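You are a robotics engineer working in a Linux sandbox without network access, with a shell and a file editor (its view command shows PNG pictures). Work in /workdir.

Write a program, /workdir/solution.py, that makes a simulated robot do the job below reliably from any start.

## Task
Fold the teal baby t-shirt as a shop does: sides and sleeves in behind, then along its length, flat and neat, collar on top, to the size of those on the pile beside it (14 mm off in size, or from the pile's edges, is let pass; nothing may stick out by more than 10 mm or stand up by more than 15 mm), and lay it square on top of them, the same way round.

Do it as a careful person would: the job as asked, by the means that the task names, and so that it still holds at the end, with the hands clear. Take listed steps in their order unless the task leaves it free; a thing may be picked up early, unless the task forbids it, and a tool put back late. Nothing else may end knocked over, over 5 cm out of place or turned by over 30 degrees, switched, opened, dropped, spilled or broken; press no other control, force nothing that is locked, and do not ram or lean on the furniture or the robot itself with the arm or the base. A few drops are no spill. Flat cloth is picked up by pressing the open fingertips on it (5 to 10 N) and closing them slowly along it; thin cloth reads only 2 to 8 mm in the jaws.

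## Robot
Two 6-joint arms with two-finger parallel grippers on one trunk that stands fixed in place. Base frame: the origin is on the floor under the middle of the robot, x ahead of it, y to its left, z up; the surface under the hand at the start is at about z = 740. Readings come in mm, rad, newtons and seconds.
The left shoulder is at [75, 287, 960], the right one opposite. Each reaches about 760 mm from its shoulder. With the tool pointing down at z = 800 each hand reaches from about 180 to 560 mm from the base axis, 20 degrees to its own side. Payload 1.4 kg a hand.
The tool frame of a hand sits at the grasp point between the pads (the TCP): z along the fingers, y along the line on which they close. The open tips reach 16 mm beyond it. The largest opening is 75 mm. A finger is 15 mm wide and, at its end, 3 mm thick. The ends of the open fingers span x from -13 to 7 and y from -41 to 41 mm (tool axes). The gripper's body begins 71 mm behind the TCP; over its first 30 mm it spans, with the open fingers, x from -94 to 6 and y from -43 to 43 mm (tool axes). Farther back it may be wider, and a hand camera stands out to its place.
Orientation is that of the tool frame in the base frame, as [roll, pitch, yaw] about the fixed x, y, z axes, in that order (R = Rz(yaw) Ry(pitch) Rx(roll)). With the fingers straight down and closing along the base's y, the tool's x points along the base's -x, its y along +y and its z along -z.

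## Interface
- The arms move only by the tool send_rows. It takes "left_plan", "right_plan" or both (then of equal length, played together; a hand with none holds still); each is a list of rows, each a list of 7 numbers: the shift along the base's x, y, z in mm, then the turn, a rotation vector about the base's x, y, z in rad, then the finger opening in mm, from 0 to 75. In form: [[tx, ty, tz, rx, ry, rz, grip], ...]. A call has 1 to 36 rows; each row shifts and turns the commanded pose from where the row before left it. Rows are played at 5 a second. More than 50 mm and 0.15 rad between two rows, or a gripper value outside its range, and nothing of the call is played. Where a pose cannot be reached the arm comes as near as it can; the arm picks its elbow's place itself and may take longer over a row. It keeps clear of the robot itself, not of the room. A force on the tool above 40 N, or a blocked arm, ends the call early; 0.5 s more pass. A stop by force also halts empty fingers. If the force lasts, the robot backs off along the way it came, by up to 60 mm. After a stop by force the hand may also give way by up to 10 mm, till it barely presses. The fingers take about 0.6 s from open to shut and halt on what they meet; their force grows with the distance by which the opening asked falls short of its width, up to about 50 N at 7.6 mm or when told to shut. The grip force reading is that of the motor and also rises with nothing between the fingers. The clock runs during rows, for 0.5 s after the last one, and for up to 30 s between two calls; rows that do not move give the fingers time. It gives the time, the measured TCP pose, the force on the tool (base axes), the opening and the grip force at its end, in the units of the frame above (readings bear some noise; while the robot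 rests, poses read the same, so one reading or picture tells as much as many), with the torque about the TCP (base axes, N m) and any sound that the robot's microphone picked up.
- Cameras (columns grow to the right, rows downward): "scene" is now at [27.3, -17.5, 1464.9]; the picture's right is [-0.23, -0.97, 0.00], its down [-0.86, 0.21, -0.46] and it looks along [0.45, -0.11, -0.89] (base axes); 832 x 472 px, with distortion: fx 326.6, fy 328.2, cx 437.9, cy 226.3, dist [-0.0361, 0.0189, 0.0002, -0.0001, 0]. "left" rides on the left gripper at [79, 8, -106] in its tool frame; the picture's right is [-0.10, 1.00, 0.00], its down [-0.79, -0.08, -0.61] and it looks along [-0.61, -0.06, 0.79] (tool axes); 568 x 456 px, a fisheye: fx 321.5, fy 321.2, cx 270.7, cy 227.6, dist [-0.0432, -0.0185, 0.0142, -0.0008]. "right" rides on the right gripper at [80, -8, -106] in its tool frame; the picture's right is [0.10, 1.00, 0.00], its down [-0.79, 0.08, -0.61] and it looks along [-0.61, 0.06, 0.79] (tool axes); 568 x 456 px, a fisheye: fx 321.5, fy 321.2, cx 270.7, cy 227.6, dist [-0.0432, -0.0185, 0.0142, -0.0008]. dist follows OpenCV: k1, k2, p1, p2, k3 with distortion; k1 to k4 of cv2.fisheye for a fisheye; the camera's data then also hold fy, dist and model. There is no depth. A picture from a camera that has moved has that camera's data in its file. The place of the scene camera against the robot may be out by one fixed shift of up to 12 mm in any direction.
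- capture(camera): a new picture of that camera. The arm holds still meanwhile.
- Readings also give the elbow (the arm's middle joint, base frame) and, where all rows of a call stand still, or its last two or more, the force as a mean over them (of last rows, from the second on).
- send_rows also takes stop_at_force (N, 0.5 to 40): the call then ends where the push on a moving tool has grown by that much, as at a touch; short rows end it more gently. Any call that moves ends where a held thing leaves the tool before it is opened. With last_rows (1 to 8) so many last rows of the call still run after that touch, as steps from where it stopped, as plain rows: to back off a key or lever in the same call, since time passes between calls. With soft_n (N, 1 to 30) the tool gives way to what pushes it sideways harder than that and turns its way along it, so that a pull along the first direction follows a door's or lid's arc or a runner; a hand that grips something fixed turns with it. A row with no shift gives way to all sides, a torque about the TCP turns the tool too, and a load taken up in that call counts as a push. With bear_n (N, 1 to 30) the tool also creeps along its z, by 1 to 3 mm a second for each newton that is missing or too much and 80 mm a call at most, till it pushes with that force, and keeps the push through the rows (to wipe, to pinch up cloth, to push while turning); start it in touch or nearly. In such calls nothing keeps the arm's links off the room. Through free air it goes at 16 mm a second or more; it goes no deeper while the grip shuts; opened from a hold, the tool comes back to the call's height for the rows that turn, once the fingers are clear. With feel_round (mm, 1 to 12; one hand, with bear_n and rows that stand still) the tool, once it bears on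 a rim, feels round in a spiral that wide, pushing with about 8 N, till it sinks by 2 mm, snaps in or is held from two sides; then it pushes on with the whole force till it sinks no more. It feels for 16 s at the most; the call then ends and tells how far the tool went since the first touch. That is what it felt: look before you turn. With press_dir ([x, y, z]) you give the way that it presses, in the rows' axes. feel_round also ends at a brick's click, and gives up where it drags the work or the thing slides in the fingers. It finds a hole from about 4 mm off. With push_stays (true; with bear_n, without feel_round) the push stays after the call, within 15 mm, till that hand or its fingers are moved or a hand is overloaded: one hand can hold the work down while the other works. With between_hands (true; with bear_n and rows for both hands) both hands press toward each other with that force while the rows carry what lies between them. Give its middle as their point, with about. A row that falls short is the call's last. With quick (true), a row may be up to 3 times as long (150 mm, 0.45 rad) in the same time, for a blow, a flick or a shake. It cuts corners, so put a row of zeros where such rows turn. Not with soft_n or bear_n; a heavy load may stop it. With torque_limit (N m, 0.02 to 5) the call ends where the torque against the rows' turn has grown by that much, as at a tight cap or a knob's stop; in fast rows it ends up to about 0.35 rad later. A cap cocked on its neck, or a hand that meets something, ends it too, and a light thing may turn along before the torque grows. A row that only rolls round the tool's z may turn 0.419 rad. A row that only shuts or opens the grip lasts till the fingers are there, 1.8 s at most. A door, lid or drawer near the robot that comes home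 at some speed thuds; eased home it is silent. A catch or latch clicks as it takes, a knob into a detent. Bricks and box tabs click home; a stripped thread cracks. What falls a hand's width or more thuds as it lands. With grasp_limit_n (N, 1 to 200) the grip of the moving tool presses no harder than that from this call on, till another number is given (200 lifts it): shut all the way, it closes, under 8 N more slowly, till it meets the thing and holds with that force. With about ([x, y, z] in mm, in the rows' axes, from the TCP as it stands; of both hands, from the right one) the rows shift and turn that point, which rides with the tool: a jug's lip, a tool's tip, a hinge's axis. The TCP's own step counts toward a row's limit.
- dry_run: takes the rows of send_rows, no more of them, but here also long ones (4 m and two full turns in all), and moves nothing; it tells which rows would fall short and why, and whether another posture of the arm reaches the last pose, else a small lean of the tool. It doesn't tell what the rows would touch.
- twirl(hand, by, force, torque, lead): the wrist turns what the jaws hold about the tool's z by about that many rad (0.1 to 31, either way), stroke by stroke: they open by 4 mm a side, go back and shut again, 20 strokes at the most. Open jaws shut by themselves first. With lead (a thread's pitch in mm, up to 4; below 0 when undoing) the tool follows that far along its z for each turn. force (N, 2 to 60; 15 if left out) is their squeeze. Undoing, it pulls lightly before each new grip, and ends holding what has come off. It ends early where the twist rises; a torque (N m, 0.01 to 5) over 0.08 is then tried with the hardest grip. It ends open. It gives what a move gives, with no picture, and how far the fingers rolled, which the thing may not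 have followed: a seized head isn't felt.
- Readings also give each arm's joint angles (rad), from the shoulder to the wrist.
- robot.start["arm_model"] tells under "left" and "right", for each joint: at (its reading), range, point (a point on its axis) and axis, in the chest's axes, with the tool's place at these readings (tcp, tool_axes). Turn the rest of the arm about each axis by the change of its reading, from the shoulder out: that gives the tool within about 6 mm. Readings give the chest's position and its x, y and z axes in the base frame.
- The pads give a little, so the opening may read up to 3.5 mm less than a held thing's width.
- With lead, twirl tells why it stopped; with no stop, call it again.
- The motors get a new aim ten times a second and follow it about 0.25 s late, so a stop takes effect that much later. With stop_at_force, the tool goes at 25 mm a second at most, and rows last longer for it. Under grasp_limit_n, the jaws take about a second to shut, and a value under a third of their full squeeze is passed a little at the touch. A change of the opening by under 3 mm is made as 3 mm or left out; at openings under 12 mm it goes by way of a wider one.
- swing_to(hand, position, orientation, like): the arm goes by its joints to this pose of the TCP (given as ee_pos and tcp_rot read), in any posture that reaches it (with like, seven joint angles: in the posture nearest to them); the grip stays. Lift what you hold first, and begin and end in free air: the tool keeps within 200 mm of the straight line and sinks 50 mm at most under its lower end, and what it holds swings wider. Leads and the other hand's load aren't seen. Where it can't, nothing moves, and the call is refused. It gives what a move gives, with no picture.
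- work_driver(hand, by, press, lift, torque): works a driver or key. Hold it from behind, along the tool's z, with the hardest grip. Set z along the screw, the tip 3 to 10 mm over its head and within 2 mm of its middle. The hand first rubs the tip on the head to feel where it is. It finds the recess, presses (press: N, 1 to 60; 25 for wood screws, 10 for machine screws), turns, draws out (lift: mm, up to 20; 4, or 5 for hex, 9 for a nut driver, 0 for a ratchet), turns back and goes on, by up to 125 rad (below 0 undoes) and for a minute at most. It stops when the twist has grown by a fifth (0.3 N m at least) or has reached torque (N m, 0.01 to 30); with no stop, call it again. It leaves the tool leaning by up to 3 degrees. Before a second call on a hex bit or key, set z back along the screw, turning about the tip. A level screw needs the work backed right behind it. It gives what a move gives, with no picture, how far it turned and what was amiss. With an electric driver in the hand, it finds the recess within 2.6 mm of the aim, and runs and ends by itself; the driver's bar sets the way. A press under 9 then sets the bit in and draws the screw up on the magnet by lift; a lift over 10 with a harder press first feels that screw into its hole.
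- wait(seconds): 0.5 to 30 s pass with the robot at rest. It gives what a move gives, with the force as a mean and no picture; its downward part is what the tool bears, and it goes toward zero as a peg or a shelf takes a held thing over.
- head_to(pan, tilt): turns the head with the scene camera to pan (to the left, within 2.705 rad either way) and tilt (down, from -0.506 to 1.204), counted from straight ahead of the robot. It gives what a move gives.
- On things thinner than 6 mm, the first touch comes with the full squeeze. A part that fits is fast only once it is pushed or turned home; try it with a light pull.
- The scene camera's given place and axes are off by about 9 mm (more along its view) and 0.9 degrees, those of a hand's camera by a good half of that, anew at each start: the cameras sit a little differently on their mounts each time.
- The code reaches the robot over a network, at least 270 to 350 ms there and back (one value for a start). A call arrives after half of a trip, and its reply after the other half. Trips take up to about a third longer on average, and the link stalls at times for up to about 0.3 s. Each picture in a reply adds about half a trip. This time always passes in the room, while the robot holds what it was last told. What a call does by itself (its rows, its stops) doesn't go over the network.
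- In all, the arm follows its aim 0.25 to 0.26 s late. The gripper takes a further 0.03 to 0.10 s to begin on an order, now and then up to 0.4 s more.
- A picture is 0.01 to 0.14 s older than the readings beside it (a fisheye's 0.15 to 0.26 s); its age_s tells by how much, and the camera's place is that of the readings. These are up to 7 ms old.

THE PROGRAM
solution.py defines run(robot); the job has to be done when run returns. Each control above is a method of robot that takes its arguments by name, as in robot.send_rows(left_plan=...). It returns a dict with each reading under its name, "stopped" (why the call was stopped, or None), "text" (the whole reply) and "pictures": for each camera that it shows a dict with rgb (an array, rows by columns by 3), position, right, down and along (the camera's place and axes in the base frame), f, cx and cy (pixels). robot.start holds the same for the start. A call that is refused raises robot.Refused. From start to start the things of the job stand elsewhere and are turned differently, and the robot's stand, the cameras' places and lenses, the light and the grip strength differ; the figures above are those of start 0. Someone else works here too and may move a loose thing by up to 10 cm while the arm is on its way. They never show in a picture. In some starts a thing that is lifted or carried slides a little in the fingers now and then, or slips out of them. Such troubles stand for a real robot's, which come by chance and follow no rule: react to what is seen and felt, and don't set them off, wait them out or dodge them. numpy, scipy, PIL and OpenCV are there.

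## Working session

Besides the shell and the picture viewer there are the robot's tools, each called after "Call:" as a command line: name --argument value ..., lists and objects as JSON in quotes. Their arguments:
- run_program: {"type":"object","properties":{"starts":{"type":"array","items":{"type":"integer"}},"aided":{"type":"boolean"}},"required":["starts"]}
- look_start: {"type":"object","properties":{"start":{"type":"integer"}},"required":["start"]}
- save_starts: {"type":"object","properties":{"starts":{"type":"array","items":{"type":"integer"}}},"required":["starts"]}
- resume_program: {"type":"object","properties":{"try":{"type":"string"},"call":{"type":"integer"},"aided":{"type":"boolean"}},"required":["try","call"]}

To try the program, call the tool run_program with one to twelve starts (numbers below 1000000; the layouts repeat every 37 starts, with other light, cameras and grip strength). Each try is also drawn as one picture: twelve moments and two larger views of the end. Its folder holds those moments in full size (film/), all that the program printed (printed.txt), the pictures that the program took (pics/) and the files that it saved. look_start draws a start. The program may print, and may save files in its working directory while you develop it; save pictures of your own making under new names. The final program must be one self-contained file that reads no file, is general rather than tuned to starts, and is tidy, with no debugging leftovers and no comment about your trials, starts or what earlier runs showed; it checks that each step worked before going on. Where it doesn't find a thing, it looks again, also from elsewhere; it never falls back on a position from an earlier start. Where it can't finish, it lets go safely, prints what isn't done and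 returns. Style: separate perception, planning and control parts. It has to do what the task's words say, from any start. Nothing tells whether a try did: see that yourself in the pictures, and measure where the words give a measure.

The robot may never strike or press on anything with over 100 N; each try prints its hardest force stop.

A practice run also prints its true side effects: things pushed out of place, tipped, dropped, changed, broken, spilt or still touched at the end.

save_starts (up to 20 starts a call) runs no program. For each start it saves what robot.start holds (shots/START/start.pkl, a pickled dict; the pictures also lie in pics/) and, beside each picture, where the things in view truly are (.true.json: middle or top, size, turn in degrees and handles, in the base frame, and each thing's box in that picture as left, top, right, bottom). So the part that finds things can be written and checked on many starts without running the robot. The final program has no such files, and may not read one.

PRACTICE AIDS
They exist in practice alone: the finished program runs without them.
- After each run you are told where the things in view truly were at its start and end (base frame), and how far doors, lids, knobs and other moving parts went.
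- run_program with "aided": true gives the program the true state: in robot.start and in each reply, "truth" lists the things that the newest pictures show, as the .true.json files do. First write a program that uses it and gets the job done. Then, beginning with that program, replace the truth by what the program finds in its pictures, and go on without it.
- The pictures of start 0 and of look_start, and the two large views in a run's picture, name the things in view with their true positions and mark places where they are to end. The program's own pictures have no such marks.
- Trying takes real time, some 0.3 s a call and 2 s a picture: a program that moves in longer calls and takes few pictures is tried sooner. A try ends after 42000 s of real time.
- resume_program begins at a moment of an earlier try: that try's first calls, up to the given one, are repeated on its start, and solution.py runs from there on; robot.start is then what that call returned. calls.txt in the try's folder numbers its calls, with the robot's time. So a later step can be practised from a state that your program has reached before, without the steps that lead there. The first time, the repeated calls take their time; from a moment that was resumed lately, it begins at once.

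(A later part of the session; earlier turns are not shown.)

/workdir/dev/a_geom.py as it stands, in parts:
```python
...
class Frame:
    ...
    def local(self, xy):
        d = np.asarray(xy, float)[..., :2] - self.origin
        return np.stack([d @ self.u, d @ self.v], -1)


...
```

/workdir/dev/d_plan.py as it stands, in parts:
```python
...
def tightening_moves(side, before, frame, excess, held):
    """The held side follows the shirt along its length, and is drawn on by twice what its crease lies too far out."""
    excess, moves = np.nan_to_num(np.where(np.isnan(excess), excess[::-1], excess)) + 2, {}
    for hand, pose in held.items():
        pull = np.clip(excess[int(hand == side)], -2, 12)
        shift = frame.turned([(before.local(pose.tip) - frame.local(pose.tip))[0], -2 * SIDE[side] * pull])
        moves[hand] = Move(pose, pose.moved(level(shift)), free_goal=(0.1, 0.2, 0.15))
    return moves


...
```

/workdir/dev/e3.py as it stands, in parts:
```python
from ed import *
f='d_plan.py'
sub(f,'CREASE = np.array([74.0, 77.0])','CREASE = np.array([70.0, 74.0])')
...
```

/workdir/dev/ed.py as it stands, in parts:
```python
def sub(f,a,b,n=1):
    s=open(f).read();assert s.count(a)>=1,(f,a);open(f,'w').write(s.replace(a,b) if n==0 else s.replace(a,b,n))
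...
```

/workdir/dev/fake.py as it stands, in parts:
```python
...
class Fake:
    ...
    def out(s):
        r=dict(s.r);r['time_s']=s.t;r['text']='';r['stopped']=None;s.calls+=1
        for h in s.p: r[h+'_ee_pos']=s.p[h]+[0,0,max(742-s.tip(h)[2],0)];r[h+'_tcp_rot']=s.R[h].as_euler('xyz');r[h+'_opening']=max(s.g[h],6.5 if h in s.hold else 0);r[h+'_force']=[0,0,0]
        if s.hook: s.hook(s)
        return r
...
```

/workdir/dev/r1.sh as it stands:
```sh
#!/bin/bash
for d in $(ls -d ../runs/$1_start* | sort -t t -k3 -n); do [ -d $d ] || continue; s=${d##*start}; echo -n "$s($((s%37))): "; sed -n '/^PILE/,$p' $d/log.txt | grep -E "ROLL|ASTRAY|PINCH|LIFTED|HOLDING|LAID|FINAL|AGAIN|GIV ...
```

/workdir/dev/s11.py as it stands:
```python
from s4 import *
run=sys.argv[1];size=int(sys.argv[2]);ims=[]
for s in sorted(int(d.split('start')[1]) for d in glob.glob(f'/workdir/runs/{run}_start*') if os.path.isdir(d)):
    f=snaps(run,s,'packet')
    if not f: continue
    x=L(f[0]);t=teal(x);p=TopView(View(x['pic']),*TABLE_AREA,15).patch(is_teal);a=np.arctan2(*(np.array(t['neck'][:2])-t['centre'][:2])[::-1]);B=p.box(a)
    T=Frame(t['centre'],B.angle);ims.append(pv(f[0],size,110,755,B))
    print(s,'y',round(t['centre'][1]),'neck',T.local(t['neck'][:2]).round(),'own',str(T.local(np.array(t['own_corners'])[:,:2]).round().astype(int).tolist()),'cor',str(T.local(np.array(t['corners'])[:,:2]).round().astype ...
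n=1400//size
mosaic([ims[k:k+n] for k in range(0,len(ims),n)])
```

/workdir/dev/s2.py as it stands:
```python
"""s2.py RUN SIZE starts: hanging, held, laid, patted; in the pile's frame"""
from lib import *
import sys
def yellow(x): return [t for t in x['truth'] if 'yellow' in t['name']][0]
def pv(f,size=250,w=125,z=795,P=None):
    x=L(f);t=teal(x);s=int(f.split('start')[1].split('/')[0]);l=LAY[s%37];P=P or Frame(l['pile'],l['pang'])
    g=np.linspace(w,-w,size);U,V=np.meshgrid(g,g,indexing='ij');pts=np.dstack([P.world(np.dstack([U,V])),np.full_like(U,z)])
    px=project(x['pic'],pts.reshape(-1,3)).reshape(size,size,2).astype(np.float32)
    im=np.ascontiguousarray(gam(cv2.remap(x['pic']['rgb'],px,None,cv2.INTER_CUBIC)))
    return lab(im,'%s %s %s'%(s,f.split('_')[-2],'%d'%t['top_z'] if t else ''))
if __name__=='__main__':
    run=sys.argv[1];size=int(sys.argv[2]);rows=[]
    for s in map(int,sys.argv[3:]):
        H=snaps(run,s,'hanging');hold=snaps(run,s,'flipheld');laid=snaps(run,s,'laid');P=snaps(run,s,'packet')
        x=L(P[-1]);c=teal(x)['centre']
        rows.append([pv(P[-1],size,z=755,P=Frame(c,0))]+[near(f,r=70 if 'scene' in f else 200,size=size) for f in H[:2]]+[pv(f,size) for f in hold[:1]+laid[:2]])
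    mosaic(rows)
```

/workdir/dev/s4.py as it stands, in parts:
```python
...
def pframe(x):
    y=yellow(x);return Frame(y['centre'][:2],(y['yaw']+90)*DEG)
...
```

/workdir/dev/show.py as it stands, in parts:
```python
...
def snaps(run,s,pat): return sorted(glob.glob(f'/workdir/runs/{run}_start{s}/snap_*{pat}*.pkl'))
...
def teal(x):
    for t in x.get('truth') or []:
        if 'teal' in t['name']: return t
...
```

```bash
cd /workdir/dev; export OMP_NUM_THREADS=1; python3 - <<'E'
from ed import *
sub('d_plan.py','''    """The held side follows the shirt along its length, and is drawn on by twice what its crease lies too far out."""
    excess, moves = np.nan_to_num(np.where(np.isnan(excess), excess[::-1], excess)) + 2, {}
''','''    """The held side follows the shirt along its length, and is drawn on by twice what its crease lies too far out.
    Where an arm hides the crease, that is taken to lie a little too far out."""
    excess, moves = np.nan_to_num(excess, nan=5 if side == "right" else 1) + 2, {}
''')
E
./mk.sh a_geom.py b_see.py c_kin.py d_plan.py e_ctl.py z_dbg.py j_job.py; (timeout 500 python3 fake.py 6 22 23 16 35 17 > /tmp/fa.txt 2>&1 & timeout 500 python3 fake.py 0 14 24 7 13 29 > /tmp/fb.txt 2>&1; wait); cat /tmp/fa.txt /tmp/fb.txt
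```

```text
built
The shirt is folded and lies on the pile.
6 t 232 cpu 55 worst (-4, 'rReach', 36, 8) box [-83. -82.] [91. 80.]
The shirt is folded and lies on the pile.
22 t 236 cpu 44 worst (-15, 'rReach', 37, 10) box [-83. -82.] [91. 80.]
The shirt is folded and lies on the pile.
23 t 220 cpu 34 worst (3, 'lReach', 216, 6) box [-83. -82.] [91. 80.]
The shirt is folded and lies on the pile.
16 t 220 cpu 34 worst (-8, 'rReach', 36, 8) box [-83. -81.] [91. 81.]
The shirt is folded and lies on the pile.
35 t 249 cpu 41 worst (-4, 'lReach', 26, 8) box [-83. -82.] [91. 80.]
The shirt is folded and lies on the pile.
17 t 231 cpu 37 worst (-15, 'lReach', 9, 8) box [-83. -84.] [91. 78.]
The shirt is folded and lies on the pile.
0 t 222 cpu 33 worst (-22, 'lReach', 9, 8) box [-83. -83.] [91. 79.]
The shirt is folded and lies on the pile.
14 t 220 cpu 34 worst (-15, 'rReach', 43, 5) box [-84. -83.] [90. 79.]
The shirt is folded and lies on the pile.
24 t 217 cpu 36 worst (-53, 'rReach', 38, 1) box [-83. -84.] [91. 78.]
The shirt is folded and lies on the pile.
7 t 218 cpu 32 worst (3, 'lReach', 214, 4) box [-82. -83.] [92. 79.]
The shirt is folded and lies on the pile.
13 t 218 cpu 43 worst (-6, 'rReach', 36, 9) box [-84. -84.] [90. 78.]
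The shirt is folded and lies on the pile.
29 t 232 cpu 36 worst (-7, 'lReach', 9, 8) box [-83. -83.] [91. 79.]
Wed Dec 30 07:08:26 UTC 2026
```

Call:
run_program --starts '[117,133,134,127,146,128,111,125,135,118,124,140]' --aided true

```text
start 117: the program ran to its end; ended at 280 s after 130 calls; force stops 0; side effects: none; picture: runs/036_start117/film.png
truly, at the start (base frame, mm): teal baby t-shirt middle [424.0, 41.0, 742.0], its own corners (two of the hem, then the upper outer ends) [[240.0, -92.0, 742.0], [243.0, 178.0, 745.0], [514.0, 249.0, 743.0], [509.0, -169.0, 743.0]], the middle of its top edge [584.0, 39.0, 742.0], 100% lying open; folded yellow baby t-shirt middle [418.0, 396.0, 770.0], turned -58.0 degrees; folded white baby t-shirt middle [412.0, 398.0, 750.0], turned -60.0 degrees; larder left door middle [348.0, -425.0, 998.0], turned to 0.0 degrees (shut 0.0, open 98.0)
truly, at the end (base frame, mm): teal baby t-shirt middle [409.0, 404.0, 793.0], its own corners (two of the hem, then the upper outer ends) [[443.0, 473.0, 783.0], [495.0, 405.0, 786.0], [409.0, 459.0, 801.0], [455.0, 373.0, 796.0]], the middle of its top edge [492.0, 447.0, 781.0], 28% lying open; larder left door middle [348.0, -425.0, 998.0], turned to 0.0 degrees (shut 0.0, open 98.0); folded yellow baby t-shirt middle [418.0, 397.0, 770.0], turned -58.0 degrees; folded white baby t-shirt middle [412.0, 398.0, 750.0], turned -60.0 degrees
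truly, parts that move: larder left door turns from 0 (shut) to 98 (open) degrees: 0 at the start, 0 to 0 on the way, 0 at the end
Not done: patting the shirt flat and square (it lies on the pile, but is 15 mm off the pile's size or edges).

start 133: the program ran to its end; ended at 308 s after 130 calls; force stops 0; side effects: none; picture: runs/036_start133/film.png
truly, at the start (base frame, mm): teal baby t-shirt middle [381.0, -70.0, 742.0], its own corners (two of the hem, then the upper outer ends) [[207.0, -216.0, 742.0], [190.0, 53.0, 745.0], [455.0, 144.0, 743.0], [482.0, -273.0, 743.0]], the middle of its top edge [541.0, -60.0, 742.0], 100% lying open; folded yellow baby t-shirt middle [381.0, 300.0, 770.0], turned -110.0 degrees; folded white baby t-shirt middle [378.0, 298.0, 750.0], turned -113.0 degrees; larder left door middle [298.0, -525.0, 998.0], turned to 0.0 degrees (shut 0.0, open 98.0)
truly, at the end (base frame, mm): teal baby t-shirt middle [379.0, 309.0, 790.0], its own corners (two of the hem, then the upper outer ends) [[463.0, 327.0, 790.0], [446.0, 260.0, 789.0], [414.0, 318.0, 793.0], [401.0, 268.0, 789.0]], the middle of its top edge [460.0, 273.0, 787.0], 30% lying open; folded yellow baby t-shirt middle [381.0, 300.0, 770.0], turned -110.0 degrees; folded white baby t-shirt middle [378.0, 298.0, 750.0], turned -113.0 degrees; larder left door middle [298.0, -525.0, 998.0], turned to 0.0 degrees (shut 0.0, open 98.0)
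truly, parts that move: larder left door turns from 0 (shut) to 98 (open) degrees: 0 at the start, 0 to 0 on the way, 0 at the end
Not done: patting the shirt flat and square (it lies on the pile, but is 16 mm off the pile's size or edges).

start 134: the program ran to its end; ended at 249 s after 117 calls; force stops 0; side effects: none; picture: runs/036_start134/film.png
truly, at the start (base frame, mm): teal baby t-shirt middle [533.0, 47.0, 742.0], its own corners (two of the hem, then the upper outer ends) [[340.0, -72.0, 742.0], [362.0, 196.0, 745.0], [637.0, 249.0, 743.0], [603.0, -168.0, 743.0]], the middle of its top edge [693.0, 34.0, 742.0], 100% lying open; folded yellow baby t-shirt middle [440.0, 403.0, 770.0], turned -100.0 degrees; folded white baby t-shirt middle [436.0, 399.0, 750.0], turned -102.0 degrees; larder left door middle [448.0, -425.0, 998.0], turned to 0.0 degrees (shut 0.0, open 98.0)
truly, at the end (base frame, mm): teal baby t-shirt middle [436.0, 408.0, 791.0], its own corners (two of the hem, then the upper outer ends) [[512.0, 426.0, 786.0], [508.0, 364.0, 790.0], [465.0, 427.0, 793.0], [458.0, 353.0, 789.0]], the middle of its top edge [522.0, 387.0, 786.0], 29% lying open; folded yellow baby t-shirt middle [440.0, 404.0, 770.0], turned -100.0 degrees; folded white baby t-shirt middle [436.0, 400.0, 750.0], turned -102.0 degrees; larder left door middle [448.0, -425.0, 998.0], turned to 0.0 degrees (shut 0.0, open 98.0)
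truly, parts that move: larder left door turns from 0 (shut) to 98 (open) degrees: 0 at the start, 0 to 0 on the way, 0 at the end
The shirt is folded and lies on the pile.

start 127: the program ran to its end; ended at 291 s after 126 calls; force stops 1, the hardest at 40 N; side effects: none; picture: runs/036_start127/film.png
truly, at the start (base frame, mm): teal baby t-shirt middle [465.0, 84.0, 742.0], its own corners (two of the hem, then the upper outer ends) [[291.0, -61.0, 742.0], [275.0, 208.0, 745.0], [540.0, 298.0, 743.0], [565.0, -120.0, 743.0]], the middle of its top edge [625.0, 94.0, 742.0], 100% lying open; folded yellow baby t-shirt middle [492.0, 455.0, 770.0], turned -109.0 degrees; folded white baby t-shirt middle [489.0, 453.0, 750.0], turned -112.0 degrees; larder left door middle [398.0, -375.0, 998.0], turned to 0.0 degrees (shut 0.0, open 98.0)
truly, at the end (base frame, mm): teal baby t-shirt middle [483.0, 457.0, 792.0], its own corners (two of the hem, then the upper outer ends) [[566.0, 471.0, 782.0], [543.0, 400.0, 789.0], [522.0, 472.0, 796.0], [500.0, 410.0, 791.0]], the middle of its top edge [564.0, 423.0, 782.0], 29% lying open; larder left door middle [398.0, -375.0, 998.0], turned to 0.0 degrees (shut 0.0, open 98.0); folded yellow baby t-shirt middle [491.0, 456.0, 770.0], turned -109.0 degrees; folded white baby t-shirt middle [489.0, 453.0, 750.0], turned -112.0 degrees
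truly, parts that move: larder left door turns from 0 (shut) to 98 (open) degrees: 0 at the start, 0 to 0 on the way, 0 at the end
Not done: patting the shirt flat and square (it lies on the pile, but is 17 mm off the pile's size or edges).

start 146: the program ran to its end; ended at 286 s after 123 calls; force stops 0; side effects: none; picture: runs/036_start146/film.png
truly, at the start (base frame, mm): teal baby t-shirt middle [361.0, -45.0, 742.0], its own corners (two of the hem, then the upper outer ends) [[175.0, -175.0, 742.0], [182.0, 94.0, 745.0], [454.0, 161.0, 743.0], [442.0, -257.0, 743.0]], the middle of its top edge [521.0, -50.0, 742.0], 100% lying open; folded yellow baby t-shirt middle [311.0, 286.0, 770.0], turned -114.0 degrees; folded white baby t-shirt middle [308.0, 286.0, 750.0], turned -116.0 degrees; larder left door middle [298.0, -525.0, 998.0], turned to 0.0 degrees (shut 0.0, open 98.0)
truly, at the end (base frame, mm): teal baby t-shirt middle [312.0, 295.0, 791.0], its own corners (two of the hem, then the upper outer ends) [[388.0, 299.0, 791.0], [364.0, 227.0, 788.0], [334.0, 329.0, 798.0], [324.0, 249.0, 789.0]], the middle of its top edge [398.0, 258.0, 780.0], 29% lying open; folded yellow baby t-shirt middle [311.0, 286.0, 770.0], turned -114.0 degrees; folded white baby t-shirt middle [308.0, 286.0, 750.0], turned -116.0 degrees; larder left door middle [298.0, -525.0, 998.0], turned to 0.0 degrees (shut 0.0, open 98.0)
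truly, parts that move: larder left door turns from 0 (shut) to 98 (open) degrees: 0 at the start, 0 to 0 on the way, 0 at the end
The shirt is folded and lies on the pile.

start 128: the program ran to its end; ended at 263 s after 124 calls; force stops 0; side effects: none; picture: runs/036_start128/film.png
truly, at the start (base frame, mm): teal baby t-shirt middle [420.0, -4.0, 742.0], its own corners (two of the hem, then the upper outer ends) [[224.0, -119.0, 742.0], [253.0, 149.0, 745.0], [529.0, 194.0, 743.0], [484.0, -222.0, 743.0]], the middle of its top edge [579.0, -22.0, 742.0], 100% lying open; folded yellow baby t-shirt middle [361.0, 353.0, 770.0], turned -66.0 degrees; larder left door middle [348.0, -475.0, 998.0], turned to 0.0 degrees (shut 0.0, open 98.0); folded white baby t-shirt middle [357.0, 360.0, 750.0], turned -68.0 degrees
truly, at the end (base frame, mm): teal baby t-shirt middle [344.0, 363.0, 791.0], its own corners (two of the hem, then the upper outer ends) [[394.0, 429.0, 789.0], [427.0, 357.0, 789.0], [349.0, 409.0, 797.0], [383.0, 333.0, 790.0]], the middle of its top edge [436.0, 388.0, 782.0], 29% lying open; folded yellow baby t-shirt middle [361.0, 353.0, 770.0], turned -65.0 degrees; folded white baby t-shirt middle [357.0, 360.0, 750.0], turned -68.0 degrees; larder left door middle [348.0, -475.0, 998.0], turned to 0.0 degrees (shut 0.0, open 98.0)
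truly, parts that move: larder left door turns from 0 (shut) to 98 (open) degrees: 0 at the start, 0 to 0 on the way, 0 at the end
The shirt is folded and lies on the pile.

start 111: the program ran to its end; ended at 285 s after 132 calls; force stops 0; side effects: none; picture: runs/036_start111/film.png
truly, at the start (base frame, mm): teal baby t-shirt middle [453.0, -36.0, 742.0], its own corners (two of the hem, then the upper outer ends) [[268.0, -168.0, 742.0], [273.0, 101.0, 745.0], [544.0, 171.0, 743.0], [537.0, -247.0, 743.0]], the middle of its top edge [613.0, -39.0, 742.0], 100% lying open; folded yellow baby t-shirt middle [490.0, 307.0, 770.0], turned -97.0 degrees; folded white baby t-shirt middle [487.0, 304.0, 750.0], turned -100.0 degrees; larder left door middle [398.0, -525.0, 998.0], turned to 0.0 degrees (shut 0.0, open 98.0)
truly, at the end (base frame, mm): teal baby t-shirt middle [482.0, 313.0, 791.0], its own corners (two of the hem, then the upper outer ends) [[560.0, 332.0, 791.0], [563.0, 274.0, 790.0], [509.0, 335.0, 793.0], [510.0, 269.0, 790.0]], the middle of its top edge [568.0, 298.0, 791.0], 29% lying open; folded yellow baby t-shirt middle [490.0, 307.0, 770.0], turned -97.0 degrees; folded white baby t-shirt middle [487.0, 304.0, 750.0], turned -100.0 degrees; larder left door middle [398.0, -525.0, 998.0], turned to 0.0 degrees (shut 0.0, open 98.0)
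truly, parts that move: larder left door turns from 0 (shut) to 98 (open) degrees: 0 at the start, 0 to 0 on the way, 0 at the end
The shirt is folded and lies on the pile.

start 125: the program ran to its end; ended at 259 s after 120 calls; force stops 0; side effects: none; picture: runs/036_start125/film.png
truly, at the start (base frame, mm): teal baby t-shirt middle [460.0, -58.0, 742.0], its own corners (two of the hem, then the upper outer ends) [[295.0, -214.0, 742.0], [263.0, 54.0, 745.0], [521.0, 160.0, 743.0], [572.0, -255.0, 743.0]], the middle of its top edge [619.0, -38.0, 742.0], 100% lying open; folded yellow baby t-shirt middle [468.0, 322.0, 770.0], turned -79.0 degrees; larder left door middle [398.0, -525.0, 998.0], turned to 0.0 degrees (shut 0.0, open 98.0); folded white baby t-shirt middle [465.0, 330.0, 750.0], turned -81.0 degrees
truly, at the end (base frame, mm): teal baby t-shirt middle [458.0, 320.0, 792.0], its own corners (two of the hem, then the upper outer ends) [[526.0, 362.0, 790.0], [535.0, 302.0, 788.0], [481.0, 364.0, 795.0], [488.0, 275.0, 791.0]], the middle of its top edge [548.0, 331.0, 782.0], 28% lying open; folded yellow baby t-shirt middle [468.0, 322.0, 770.0], turned -79.0 degrees; folded white baby t-shirt middle [465.0, 331.0, 750.0], turned -81.0 degrees; larder left door middle [398.0, -525.0, 998.0], turned to 0.0 degrees (shut 0.0, open 98.0)
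truly, parts that move: larder left door turns from 0 (shut) to 98 (open) degrees: 0 at the start, 0 to 0 on the way, 0 at the end
The shirt is folded and lies on the pile.

start 135: the program ran to its end; ended at 302 s after 134 calls; force stops 0; side effects: none; picture: runs/036_start135/film.png
truly, at the start (base frame, mm): teal baby t-shirt middle [488.0, 102.0, 742.0], its own corners (two of the hem, then the upper outer ends) [[295.0, -18.0, 742.0], [317.0, 250.0, 745.0], [591.0, 303.0, 743.0], [559.0, -114.0, 743.0]], the middle of its top edge [648.0, 89.0, 742.0], 100% lying open; folded yellow baby t-shirt middle [457.0, 469.0, 770.0], turned -84.0 degrees; larder left door middle [448.0, -375.0, 998.0], turned to 0.0 degrees (shut 0.0, open 98.0); folded white baby t-shirt middle [455.0, 475.0, 750.0], turned -86.0 degrees
truly, at the end (base frame, mm): teal baby t-shirt middle [449.0, 471.0, 791.0], its own corners (two of the hem, then the upper outer ends) [[522.0, 508.0, 788.0], [526.0, 427.0, 789.0], [474.0, 486.0, 793.0], [486.0, 451.0, 785.0]], the middle of its top edge [536.0, 476.0, 782.0], 29% lying open; folded yellow baby t-shirt middle [457.0, 469.0, 770.0], turned -84.0 degrees; folded white baby t-shirt middle [455.0, 475.0, 750.0], turned -86.0 degrees; larder left door middle [448.0, -375.0, 998.0], turned to 0.0 degrees (shut 0.0, open 98.0)
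truly, parts that move: larder left door turns from 0 (shut) to 98 (open) degrees: 0 at the start, 0 to 0 on the way, 0 at the end
The shirt is folded and lies on the pile.

start 118: the program ran to its end; ended at 275 s after 119 calls; force stops 0; side effects: none; picture: runs/036_start118/film.png
truly, at the start (base frame, mm): teal baby t-shirt middle [437.0, 53.0, 742.0], its own corners (two of the hem, then the upper outer ends) [[263.0, -92.0, 742.0], [247.0, 177.0, 744.0], [512.0, 267.0, 743.0], [536.0, -150.0, 743.0]], the middle of its top edge [597.0, 62.0, 742.0], 100% lying open; larder left door middle [348.0, -425.0, 998.0], turned to 0.0 degrees (shut 0.0, open 98.0); folded yellow baby t-shirt middle [384.0, 423.0, 770.0], turned -92.0 degrees; folded white baby t-shirt middle [381.0, 423.0, 750.0], turned -95.0 degrees
truly, at the end (base frame, mm): teal baby t-shirt middle [382.0, 427.0, 792.0], its own corners (two of the hem, then the upper outer ends) [[457.0, 458.0, 789.0], [450.0, 369.0, 794.0], [399.0, 459.0, 794.0], [418.0, 401.0, 786.0]], the middle of its top edge [469.0, 406.0, 783.0], 29% lying open; folded yellow baby t-shirt middle [384.0, 423.0, 770.0], turned -92.0 degrees; folded white baby t-shirt middle [381.0, 423.0, 750.0], turned -95.0 degrees; larder left door middle [348.0, -425.0, 998.0], turned to 0.0 degrees (shut 0.0, open 98.0)
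truly, parts that move: larder left door turns from 0 (shut) to 98 (open) degrees: 0 at the start, 0 to 0 on the way, 0 at the end
The shirt is folded and lies on the pile.

start 124: the program ran to its end; ended at 247 s after 117 calls; force stops 0; side effects: none; picture: runs/036_start124/film.png
truly, at the start (base frame, mm): teal baby t-shirt middle [462.0, -11.0, 742.0], its own corners (two of the hem, then the upper outer ends) [[267.0, -126.0, 742.0], [294.0, 142.0, 745.0], [570.0, 189.0, 743.0], [528.0, -227.0, 743.0]], the middle of its top edge [622.0, -27.0, 742.0], 100% lying open; larder left door middle [348.0, -475.0, 998.0], turned to 0.0 degrees (shut 0.0, open 98.0); folded yellow baby t-shirt middle [383.0, 371.0, 770.0], turned -88.0 degrees; folded white baby t-shirt middle [379.0, 374.0, 750.0], turned -91.0 degrees
truly, at the end (base frame, mm): teal baby t-shirt middle [376.0, 372.0, 792.0], its own corners (two of the hem, then the upper outer ends) [[450.0, 386.0, 789.0], [454.0, 324.0, 787.0], [397.0, 405.0, 796.0], [403.0, 339.0, 787.0]], the middle of its top edge [463.0, 369.0, 783.0], 27% lying open; folded yellow baby t-shirt middle [383.0, 371.0, 770.0], turned -88.0 degrees; folded white baby t-shirt middle [379.0, 374.0, 750.0], turned -91.0 degrees; larder left door middle [348.0, -475.0, 998.0], turned to 0.0 degrees (shut 0.0, open 98.0)
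truly, parts that move: larder left door turns from 0 (shut) to 98 (open) degrees: 0 at the start, 0 to 0 on the way, 0 at the end
The shirt is folded and lies on the pile.

start 140: the program ran to its end; ended at 413 s after 194 calls; force stops 0; side effects: none; picture: runs/036_start140/film.png
truly, at the start (base frame, mm): teal baby t-shirt middle [417.0, -7.0, 742.0], its own corners (two of the hem, then the upper outer ends) [[232.0, -138.0, 742.0], [237.0, 131.0, 745.0], [509.0, 200.0, 743.0], [500.0, -218.0, 743.0]], the middle of its top edge [577.0, -11.0, 742.0], 100% lying open; folded yellow baby t-shirt middle [434.0, 357.0, 770.0], turned -96.0 degrees; folded white baby t-shirt middle [430.0, 355.0, 750.0], turned -99.0 degrees; larder left door middle [348.0, -475.0, 998.0], turned to 0.0 degrees (shut 0.0, open 98.0)
truly, at the end (base frame, mm): teal baby t-shirt middle [427.0, 367.0, 791.0], its own corners (two of the hem, then the upper outer ends) [[490.0, 405.0, 786.0], [504.0, 347.0, 789.0], [473.0, 374.0, 793.0], [453.0, 319.0, 789.0]], the middle of its top edge [519.0, 348.0, 784.0], 31% lying open; folded yellow baby t-shirt middle [434.0, 357.0, 770.0], turned -96.0 degrees; folded white baby t-shirt middle [430.0, 355.0, 750.0], turned -99.0 degrees; larder left door middle [348.0, -475.0, 998.0], turned to 0.0 degrees (shut 0.0, open 98.0)
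truly, parts that move: larder left door turns from 0 (shut) to 98 (open) degrees: 0 at the start, 0 to 0 on the way, 0 at the end
Not done: patting the shirt flat and square (it lies on the pile, but is 17 mm off the pile's size or edges).
```

```bash
cd /workdir/dev; export OMP_NUM_THREADS=1; ./r1.sh 036; cat s12.py; python3 s12.py 036 370
```

```text
111(0): A [2.7 -6.5] 0.3;ROLL 20 [0 14 25] [0 21 -32] [0 21 -46] [0 21 -58] 151.1;P 0 6.7;LIFTED 6.7 6.3;H [6.5 -4.6] -8.3 [-14.4 55.5] 6.3;H [-0 -0.1] -0.8 [-30.9 56.5] 6.3;LAID [3.6 2.1] 1.0 [167.7 176.8];LAID [1 -2.7] 6.0 [171.2 174.1];FINAL [-88.6 -83.5] [90.1 90.6] off 11.1;

117(6): A [3 -1.4] 2.5;ROLL 20 [-1 34 25] [0 46 -31] [0 46 -46] [0 46 -58] 144.7;P 0 7.5;LIFTED 7.5 7.0;H [1.1 9.3] -1.0 [-14.4 55.5] 7.0;LAID [8.2 16.5] -3.2 [163.6 156.6];LAID [3.8 12.8] -0.9 [163.7 156.2];FINAL [-78.5 -66.4] [84.7 90.4] off 15.1;GIVE UP it lies on the pile, but is 15 mm off the pile's size or edges;

118(7): A [0.1 -3.6] 0.3;ROLL 20 [0 20 25] [-0 28 -30] [0 28 -44] [1 27 -55] 159.0;P 0 7.8;LIFTED 7.8 7.0;H [3.8 2.7] -1.5 [-14.4 55.5] 6.9;LAID [8 4.9] -0.5 [169.6 165.5];LAID [2.5 0.3] 2.9 [167.3 167.6];FINAL [-80.8 -79.8] [89.4 86.6] off 10.7;

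124(13): A [2.2 -6.6] 1.6;ROLL 20 [2 14 25] [0 21 -32] [0 21 -46] [0 21 -58] 158.2;P 0 7.0;LIFTED 7.0 6.4;H [-1.5 1.2] -3.9 [-14.4 55.5] 6.2;LAID [3.6 3.1] -3.9 [166.7 162.4];LAID [-0.5 3.3] -2.1 [171.4 158.8];FINAL [-88.2 -78.9] [83.3 80.6] off 6.6;

125(14): A [4.1 -5.3] 1.3;ROLL 20 [-1 30 25] [-0 41 -32] [0 41 -46] [0 41 -58] 151.6;P 0 6.7;LIFTED 6.7 6.3;H [-2.9 0.1] -8.6 [-14.4 55.5] 5.9;H [-5 0.1] -6.5 [-20.3 53.5] 5.9;H [-5.1 -1] -6.4 [-21.3 51.5] 5.9;LAID [3 3.3] -9.4 [169.7 158.1];LAID [-3.5 -1.9] -4.5 [173.7 155.9];FINAL [-94.8 -85.1] [79.7 77.5] off 9.3;

127(16): A [-1.6 -5.3] -0.2;ROLL 20 [-0 39 25] [0 51 -29] [1 51 -41] [5 49 -50] 154.2;P 0 6.5;LIFTED 6.5 6.5;H [-1.3 -4.8] -6.9 [-14.4 55.5] 6.1;H [-5 -0.9] -2.6 [-20.9 58.5] 6.1;LAID [-3.1 -3.2] 3.6 [166 181.2];LAID [-5.6 -6.8] 5.1 [169.5 179.9];FINAL [-90.8 -92] [84 88.7] off 16.9;GIVE UP it lies on the pile, but is 17 mm off the pile's size or edges;

128(17): A [1.1 -1.8] 2.1;ROLL 20 [1 14 24] [0 21 -27] [1 21 -39] [7 15 -46] 148.7;P 0 7.2;LIFTED 7.2 6.7;H [-2.7 8.1] -7.6 [-14.4 55.5] 6.7;H [-3.4 7] -6.0 [-18.3 53.5] 6.7;H [-3.2 6.1] -5.9 [-19.8 51.5] 6.7;LAID [4.5 17.2] -8.5 [176.9 157.4];LAID [-3.1 13.7] -3.0 [177.6 158.9];FINAL [-94.8 -69.3] [83.8 91.8] off 12.2;

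133(22): A [-2.5 -2] 0.6;ROLL 20 [3 -0 25] [0 4 -24] [0 4 -34] [1 4 -39] 150.4;P 0 7.7;LIFTED 7.7 7.0;H [4.4 -5.2] -8.1 [-14.4 55.5] 7.0;H [-1.7 0.5] -2.0 [-28.5 57.6] 7.0;LAID [1.3 -1.1] 4.2 [171.3 178];LAID [-0.9 -0.2] 4.4 [174.1 179.1];FINAL [-91.7 -85.5] [89.9 93.6] off 16.1;GIVE UP it lies on the pile, but is 16 mm off the pile's size or edges;

134(23): A [0 -3.3] 3.2;ROLL 20 [3 21 25] [0 30 -29] [0 30 -42] [1 30 -51] 149.4;P 0 7.5;LIFTED 7.5 7.0;H [0.7 0.5] -3.5 [-14.4 55.5] 7.0;LAID [5.9 5.7] -2.2 [167.4 174.8];LAID [1.4 1.6] 2.4 [170.8 172.9];FINAL [-86.5 -82.5] [89 89.4] off 9.9;

135(24): A [-2.6 -1.4] 3.8;ROLL 20 [4 20 25] [-0 28 -31] [0 28 -44] [0 28 -56] 166.9;P 0 6.5;LIFTED 6.5 4.8;H [-1.6 -0.1] -3.5 [-14.4 55.5] 4.4;LAID [4.9 9.2] -6.1 [172.4 176.7];LAID [-2.5 3.2] -0.6 [171.5 176.9];FINAL [-88.9 -85.8] [82.8 91.2] off 13.9;

140(29): A [0.2 -0.8] 0.9;ROLL 20 [1 16 25] [0 23 -31] [0 23 -45] [0 23 -57] 148.3;P 0 4.2;AGAIN the fingers get no hold of the cloth;A [-0.4 22] 1.8;A [-3 -1.8] 0.5;ROLL 19 [0 16 20] [0 23 -30] [0 23 -45] [0 23 -57] 142.4;P 0 6.0;LIFTED 6.0 5.7;H [0.4 -7.9] -8.2 [-14.3 51.5] 5.2;H [-2.1 -1.1] -4.3 [-23.8 57.2] 4.9;H [-3.6 -0.5] -1.8 [-26.2 56.5] 4.9;LAID [-1 -0.3] 3.1 [168.5 192.6];LAID [-4.5 -3] 1.7 [179.9 180.4];FINAL [-96

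146(35): A [4 -9.7] -0.4;ROLL 20 [-4 -15 24] [0 -12 -24] [-1 -11 -33] [-4 -7 -38] 152.1;P 0 6.9;LIFTED 6.9 6.6;H [7.6 6.1] -1.3 [-14.4 55.5] 6.6;H [4.7 5.6] 1.4 [-24.1 53.5] 6.6;LAID [6 6.4] 6.0 [182 163.8];LAID [1.6 3.6] 8.9 [181.1 163.4];FINAL [-85.8 -69.8] [99.6 95] off 13.5;

"""top views by the left hand's camera, in the true pile frame"""
from s4 import *
run=sys.argv[1];size=int(sys.argv[2]);ims=[];w=115
for d in sorted(glob.glob(f'/workdir/runs/{run}_start*/topview.pkl')):
    s=int(d.split('start')[1].split('/')[0]);place,axes,o,a=pickle.load(open(d,'rb'));x=L(snaps(run,s,'top')[-1]);v=View(x['pic']);v.place,v.axes=place,axes
    P=Frame(o,a);g=np.linspace(w,-w,size);U,V=np.meshgrid(g,g,indexing='ij');xy=P.world(np.dstack([U,V]))
    px=v.pixels(np.dstack([xy,np.full_like(U,797)])).astype(np.float32);rgb=cv2.remap(x['pic']['rgb'],px,None,cv2.INTER_LINEAR)
    m=cv2.morphologyEx(is_teal(cv2.GaussianBlur(rgb.astype(np.float32),(0,0),1)).astype(np.uint8),cv2.MORPH_OPEN,np.ones((5,5),np.uint8))>0
    im=np.ascontiguousarray(gam(rgb));q=(w-np.array([(81.5,89),(-81.5,89),(-81.5,-89),(81.5,-89)]))*size/(2*w)
    cv2.polylines(im,[np.round(q*16).astype(np.int32)],True,(255,255,0),1,cv2.LINE_AA,4)
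    if m.any(): print(s,'u %.0f %.0f v %.0f %.0f  W %.0f'%(U[m].min(),U[m].max(),V[m].min(),V[m].max(),np.ptp(V[m])))
    ims.append(lab(im,str(s)))
n=1400//size
mosaic([ims[k:k+n] for k in range(0,len(ims),n)])
111 u -87 91 v -79 90  W 170
117 u -80 86 v -69 86  W 156
118 u -79 88 v -80 86  W 166
124 u -84 89 v -85 77  W 162
125 u -91 83 v -83 78  W 160
127 u -84 83 v -83 86  W 168
128 u -94 85 v -73 90  W 163
133 u -88 90 v -78 98  W 175
134 u -82 90 v -81 90  W 171
135 u -89 84 v -89 83  W 172
140 u -92 87 v -84 96  W 180
146 u -82 94 v -65 94  W 159
```

View /workdir/dev/m.png

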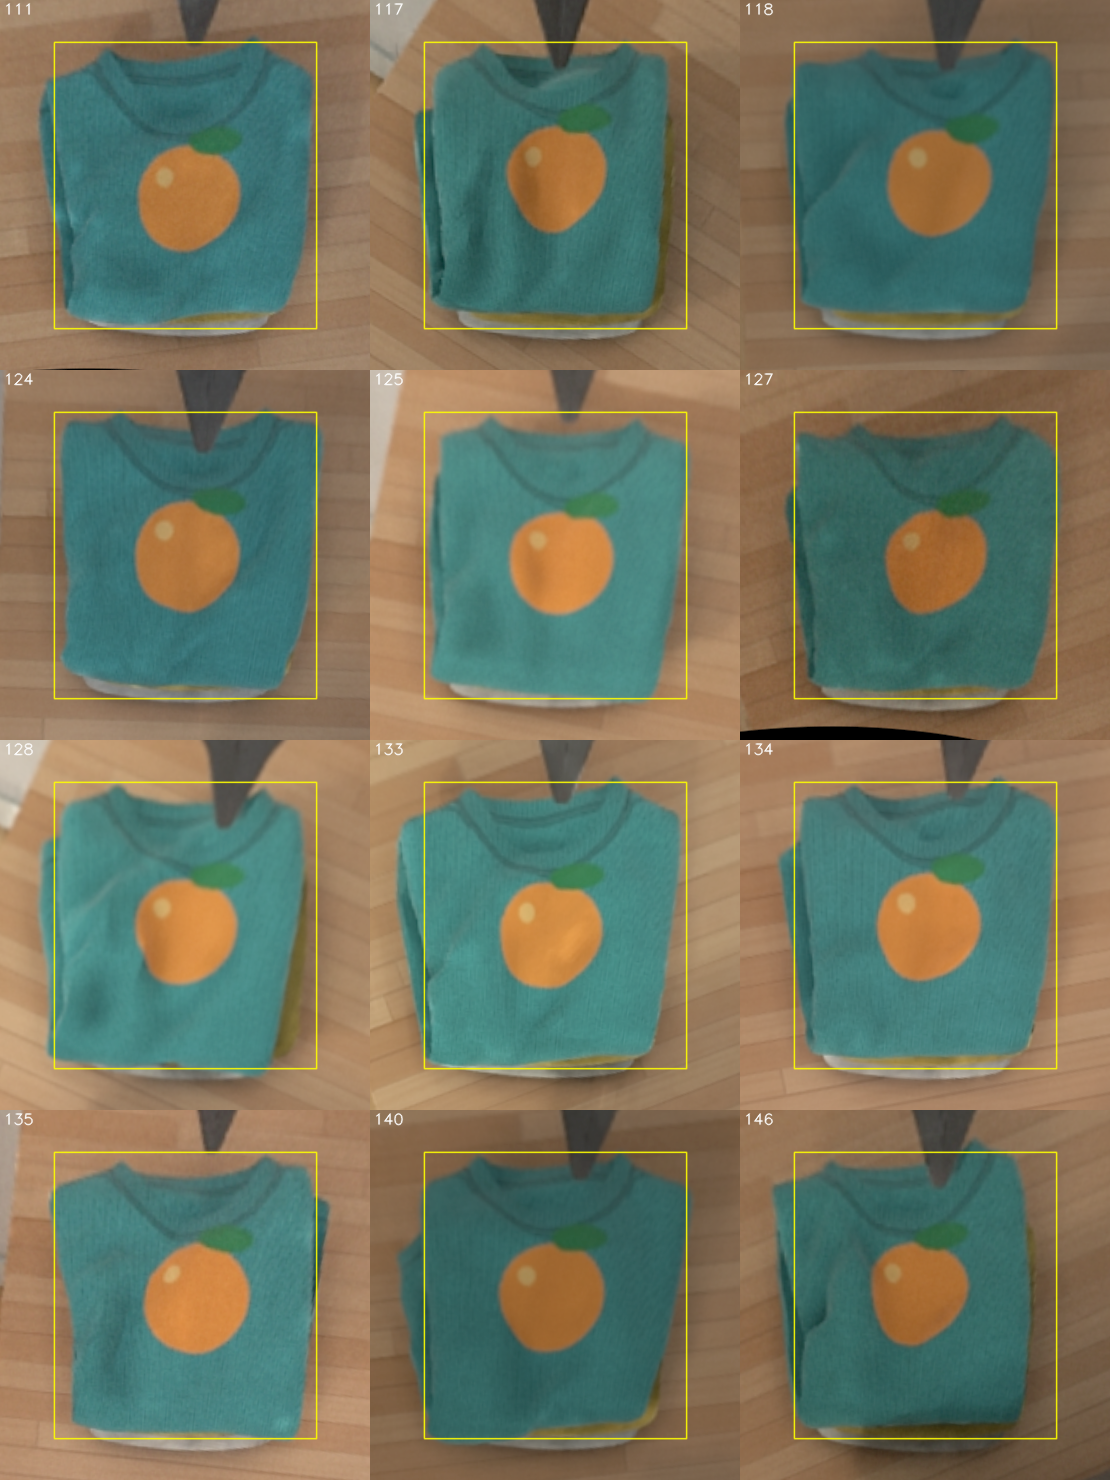

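```bash
cd /workdir/dev; export OMP_NUM_THREADS=1; python3 - <<'E'
from s4 import *
x=L(snaps('036',111,'laid')[-1])
for t in x['truth']: print(t)
E
cat t22.py; python3 t22.py 035 036; grep -h -B3 -A6 STOP ../runs/036_start127/log.txt | cut -c1-220
```

```text
{'name': 'teal baby t-shirt', 'centre': [482.0, 313.0, 791.0], 'corners': [[548.0, 215.0, 786.0], [560.0, 389.0, 788.0], [420.0, 392.0, 793.0], [401.0, 256.0, 791.0]], 'top_z': 810.0, 'own_corners': [[560.0, 332.0, 791.0], [563.0, 274.0, 790.0], [509.0, 335.0, 793.0], [510.0, 269.0, 790.0]], 'lies_open': 0.29, 'neck': [568.0, 298.0, 791.0]}
{'name': 'folded yellow baby t-shirt', 'centre': [490.0, 307.0, 770.0], 'size': [163.0, 178.0, 20.0], 'yaw': -97.0, 'tilt': 0, 'foot_top_z': [760.0, 780.0]}
{'name': 'folded white baby t-shirt', 'centre': [487.0, 304.0, 750.0], 'size': [163.0, 178.0, 20.0], 'yaw': -100.0, 'tilt': 0, 'foot_top_z': [738.0, 762.0]}
{'name': 'larder left door', 'centre': [398.0, -525.0, 998.0], 'handles': [[355.0, -645.0, 1050.0]], 'moves': 'turns', 'axis': [0.0, 0.0, -1.0], 'pivot': [391.0, -374.0, 0.0], 'now': 0.0, 'shut_open': [0.0, 98.0]}
from s4 import *
import re
R=[]
for run in sys.argv[1:]:
  for d in sorted(glob.glob(f'/workdir/runs/{run}_start*')):
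    if not os.path.isdir(d): continue
    s=int(d.split('start')[1]);log=open(d+'/log.txt').read()
    if 'HOLDING' not in log or (run=='033' and s in (2,30)): continue
    P=pframe(L(snaps(run,s,'pile')[0]));la=[f for f in snaps(run,s,'laid') if 'scene' in f]
    def off(f,k):
        t=teal(L(f));o=P.local(np.array(t['own_corners'])[:,:2])-P.local(t['neck'][:2]);return k*o[:2,1].mean(),abs(o[0,1]-o[1,1])
    ang=[np.array(x.split(),float) for x in re.findall(r'\[([^\]]*)\]',re.findall(r'^ROLL.*',log,re.M)[-1])]
    a,b,c=off(snaps(run,s,'hover')[-1],-1),off([f for f in snaps(run,s,'flipheld') if 'scene' in f][0],1),off(la[-1],1)
    R.append((int(run),s,ang[0][1],ang[0][2],ang[-1][2],a[0],b[0],c[0],a[1],c[1]))
R=np.array(R)
for r in R[np.argsort(R[:,4])]: print('%d %3d lean %3.0f tilts %2.0f %3.0f  off %3.0f %3.0f %3.0f  span %3.0f %3.0f'%tuple(r))
y=R[:,7];F={'1':1+0*y,'before':R[:,5],'lean':R[:,2],'t0':R[:,3]-25,'t1':R[:,4]+58}
A=np.stack(list(F.values()),1);c=np.linalg.lstsq(A,y,rcond=None)[0];r=y-A@c;se=np.sqrt(np.diag(np.linalg.inv(A.T@A))*(r@r)/(len(y)-len(c)))
print(' '.join('%s %.2f(%.2f)'%z for z in zip(F,c,se)),'rms %.1f'%r.std())
35  49 lean   9 tilts 25 -59  off  -8   4   4  span  47  88
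35  43 lean  33 tilts 25 -58  off  17  34  42  span 107 147
35  52 lean  34 tilts 25 -58  off  -1   3   2  span  44  66
35  83 lean  35 tilts 24 -58  off  -7  -4  -3  span  48  68
36 111 lean  14 tilts 25 -58  off -11   5   4  span  41  57
36 117 lean  34 tilts 25 -58  off -12   3   5  span  65  85
36 124 lean  14 tilts 25 -58  off -23 -13 -14  span  35  62
36 125 lean  30 tilts 25 -58  off -13   2   4  span  47  61
36 140 lean  16 tilts 20 -57  off   8  25  26  span  46  56
36 135 lean  20 tilts 25 -56  off -17  -7  -7  span  50  81
36 118 lean  20 tilts 25 -55  off -11   5   7  span  57  89
36 134 lean  21 tilts 25 -51  off -12   3   6  span  40  62
36 127 lean  39 tilts 25 -50  off  -6   9   9  span  56  75
36 128 lean  14 tilts 24 -46  off  -4  14  15  span  43  79
35  60 lean  15 tilts 25 -43  off   0   2   2  span  56  96
35  54 lean  15 tilts 24 -42  off  -7  -1  -2  span  71  85
35  59 lean   2 tilts 25 -41  off  11  19  20  span  86 107
35  55 lean   6 tilts 25 -40  off  -7   6   7  span  66 100
36 133 lean  -0 tilts 25 -39  off   2  20  17  span  34  69
36 146 lean -15 tilts 24 -38  off -10  -4  -4  span  48  76
35 109 lean -15 tilts 24 -35  off   3  11  10  span  67  89
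35  85 lean -14 tilts 24 -32  off   6  11  12  span  68  96
35  90 lean  26 tilts 25 -27  off -16  -8 -10  span  71  95
35  75 lean -11 tilts 24 -19  off  -4   8   8  span  59  74
1 13.70(3.42) before 1.11(0.14) lean 0.03(0.11) t0 -0.09(1.30) t1 -0.17(0.15) rms 5.4
 t217.6 w3183 n5 |l tip [396 219 768] err [-1.1 1.9 2.4] r[-0 0 -0] F [ 0 -0 2] op 56.1 
 t220.9 w3231 n20 stop |l tip [397 220 756] err [-0.1 3.1 18.6] r[ 0 -0 -0] F [-4 0 4] op 55.8 touch
touch left True 0.6 skid 3.1 12
 t223.8 w3307 n16 bear |l tip [404 224 749] err [ -0.3 -11.9  5.6] r[ 0 -1 1] F [ 2 -1 0] op 15.3 STOP stopped in row 11 (left hand): the force on the tool passed its limit at 40 N (the readings are from after the stop);
 t225.6 w3387 n6 bear |l tip [415 234 747] err [10.7 -2.1 4.1] r[-1 -3 1] F [-2 -2 11] op 6.5 
PINCH left 0 6.5 yaw -20 lean 39 tilt 25 open 56.0 z 7.5
 t228.5 w3522 n8 |l tip [418 280 819] err [-2.2 0.5 -7.8] r[ 1 1 -0] F [-0 -0 -2] op 6.5 
LIFTED 6.5 6.5
 t232.2 w3703 n15 |l tip [504 510 793] err [ 0.4 0.4 -4 ] r[-0 -0 -1] F [-2 -3 2] op 6.1 
   TRUE flipheld [[485, 453, 794], 829, [560, 418, 782]] pile [492, 455, -19]
```

```bash
cd /workdir/dev; export OMP_NUM_THREADS=1; cat s4.py; cat > t24.py <<'E'
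"""true end state in the true pile frame"""
from s4 import *
for run in sys.argv[1:]:
  for d in sorted(glob.glob(f'/workdir/runs/{run}_start*')):
    if not os.path.isdir(d): continue
    s=int(d.split('start')[1]);la=[f for f in snaps(run,s,'laid') if 'scene' in f]
    if not la: continue
    x=L(la[-1]);P=pframe(x);t=teal(x);c=P.local(np.array(t['corners'])[:,:2]);n=P.local(t['neck'][:2])
    print(s,'centre',P.local(t['centre'][:2]).round(),'neck',n.round(),'corners',str(c.round().astype(int).tolist()).replace(' ',''),'top',teal(L(la[0]))['top_z'],t['top_z'],'neck-near %.0f'%(n[0]-c[:,0].min()),'W %.0f'%np.ptp(c[:,1]))
E
python3 t24.py 036; python3 s11.py 036 250
```

```text
"""overlay views in the true pile frame"""
from s2 import *
import functools
@functools.lru_cache(None)
def camshift(run,s):
    x=L(snaps(run,s,'pile')[0]);y=yellow(x)
    o=TopView(View(x['pic']),*TABLE_AREA,PILE_TOP-8).patch(is_yellow).outline
    F=match(FOLDED,(o,outward(o)),Frame(centroid(o),0),10,0.8).frame
    return F.origin-y['centre'][:2],F.angle-(y['yaw']+90)*DEG
def pframe(x):
    y=yellow(x);return Frame(y['centre'][:2],(y['yaw']+90)*DEG)
def ov(f,size=260,w=120,z=796,off=(0,0)):
    run=f.split('runs/')[1][:3];s=int(f.split('start')[1].split('/')[0]);x=L(f);t=teal(x)
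    try: P=pframe(x)
    except Exception: l=LAY[s%37];P=Frame(l['pile'],l['pang'])
    P=Frame(P.world(off),P.angle)
    d,a=camshift(run,s);Q=Frame(P.origin+d,P.angle)
    im=pv(f,size,w,z,Q)
    def px(uv): uv=np.atleast_2d(uv);return np.stack([(w-uv[:,1]),(w-uv[:,0])],-1)*size/(2*w)
    cv2.polylines(im,[np.round(px([(89,81.5),(89,-81.5),(-89,-81.5),(-89,81.5)])*16).astype(np.int32)],True,(255,255,0),1,cv2.LINE_AA,4)
    if t:
        for key,c in (('corners',(255,0,0)),('own_corners',(0,0,255)),('neck',(255,255,255)),('centre',(0,0,0))):
            for q in px(P.local(np.atleast_2d(t[key])[:,:2])): cv2.circle(im,tuple(int(v) for v in q),2,c,-1)
    return im
def nums(f):
    x=L(f);t=teal(x);P=pframe(x)
    return 'c %s neck %s corners %s top %d'%(P.local(t['centre'][:2]).round(),P.local(t['neck'][:2]).round(),str(P.local(np.array(t['corners'])[:,:2]).round().tolist()).replace('.0',''),t['top_z'])
if __name__=='__main__':
    run=sys.argv[1];size=int(sys.argv[2]);rows=[]
    for s in map(int,sys.argv[3:]):
        laid=snaps(run,s,'laid');rows.append([ov(f,size) for f in laid[:5]])
        for f in laid: print(s,nums(f))
    mosaic(rows)
111 centre [-9.  5.] neck [79.  1.] corners [[69,-84],[59,90],[-80,76],[-82,-61]] top 824.0 810.0 neck-near 161 W 174
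117 centre [-4. 11.] neck [89.  3.] corners [[-79,-58],[86,-67],[74,80],[-76,79]] top 824.0 812.0 neck-near 168 W 147
118 centre [-2.  4.] neck [ 86. -14.] corners [[79,-83],[72,81],[-73,78],[-76,-63]] top 827.0 811.0 neck-near 161 W 164
124 centre [-7.  1.] neck [80. -5.] corners [[-88,-56],[73,-81],[76,73],[-78,71]] top 823.0 810.0 neck-near 168 W 154
125 centre [-10.  -0.] neck [80. -6.] corners [[-93,-62],[70,-85],[70,71],[-80,75]] top 824.0 808.0 neck-near 173 W 160
127 centre [-8. -2.] neck [80. -7.] corners [[67,-91],[66,76],[-78,74],[-83,-67]] top 827.0 810.0 neck-near 163 W 167
128 centre [-11.  16.] neck [83.  0.] corners [[-90,-47],[74,-70],[75,76],[-82,89]] top 829.0 812.0 neck-near 173 W 159
133 centre [-5.  8.] neck [83.  2.] corners [[73,-85],[59,97],[-83,78],[-80,-62]] top 828.0 812.0 neck-near 166 W 182
134 centre [-5.  3.] neck [84. -3.] corners [[76,-80],[76,74],[-81,72],[-78,-63]] top 824.0 810.0 neck-near 164 W 154
135 centre [-8.  3.] neck [79. -1.] corners [[-91,-65],[60,-88],[64,85],[-83,76]] top 818.0 812.0 neck-near 171 W 173
140 centre [-8.  9.] neck [85. -0.] corners [[72,-87],[76,79],[-87,79],[-79,-56]] top 824.0 809.0 neck-near 172 W 166
146 centre [-3.  9.] neck [91. 10.] corners [[92,-60],[66,93],[-80,73],[-77,-64]] top 829.0 815.0 neck-near 170 W 157
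111 y -40 neck [91. -3.] own [[76, -12], [76, 29], [20, -35], [29, 42]] cor [[-72, -75], [82, -78], [84, 74], [-77, 70]] 776.0
117 y 44 neck [98. -6.] own [[72, -27], [71, 38], [24, -53], [21, 54]] cor [[94, -68], [98, 65], [-74, 73], [-77, -71]] 786.0
118 y 45 neck [94.  3.] own [[72, -20], [73, 41], [10, -47], [36, 32]] cor [[-81, -67], [80, -83], [96, 65], [-72, 76]] 776.0
124 y 11 neck [93. -7.] own [[72, 0], [75, 35], [16, -35], [24, 31]] cor [[84, -83], [89, 64], [-79, 67], [-69, -77]] 776.0
125 y -71 neck [94. -8.] own [[75, -18], [74, 29], [25, -49], [20, 50]] cor [[-74, -75], [87, -78], [89, 71], [-79, 70]] 774.0
127 y 84 neck [93. -1.] own [[81, -23], [72, 33], [24, -44], [27, 41]] cor [[-71, -75], [90, -72], [85, 76], [-76, 71]] 784.0
128 y -5 neck [97. -1.] own [[72, -18], [70, 23], [16, -49], [18, 44]] cor [[94, -70], [94, 69], [-79, 68], [-76, -74]] 773.0
133 y -77 neck [91.  1.] own [[76, -21], [74, 16], [21, -34], [28, 42]] cor [[-73, -73], [82, -79], [89, 71], [-81, 73]] 776.0
134 y 56 neck [94. -3.] own [[70, -11], [75, 28], [21, -33], [26, 52]] cor [[90, -72], [89, 68], [-81, 68], [-72, -68]] 775.0
135 y 108 neck [93. -2.] own [[74, -11], [73, 38], [21, -14], [29, 27]] cor [[-73, -73], [84, -82], [94, 60], [-81, 73]] 777.0
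140 y -18 neck [100.   4.] own [[61, -35], [72, 15], [26, -35], [22, 45]] cor [[-79, -72], [93, -72], [96, 75], [-74, 71]] 783.0
146 y -54 neck [96.  0.] own [[70, -14], [75, 37], [10, -53], [26, 42]] cor [[-76, -70], [87, -76], [98, 61], [-78, 74]] 773.0
```

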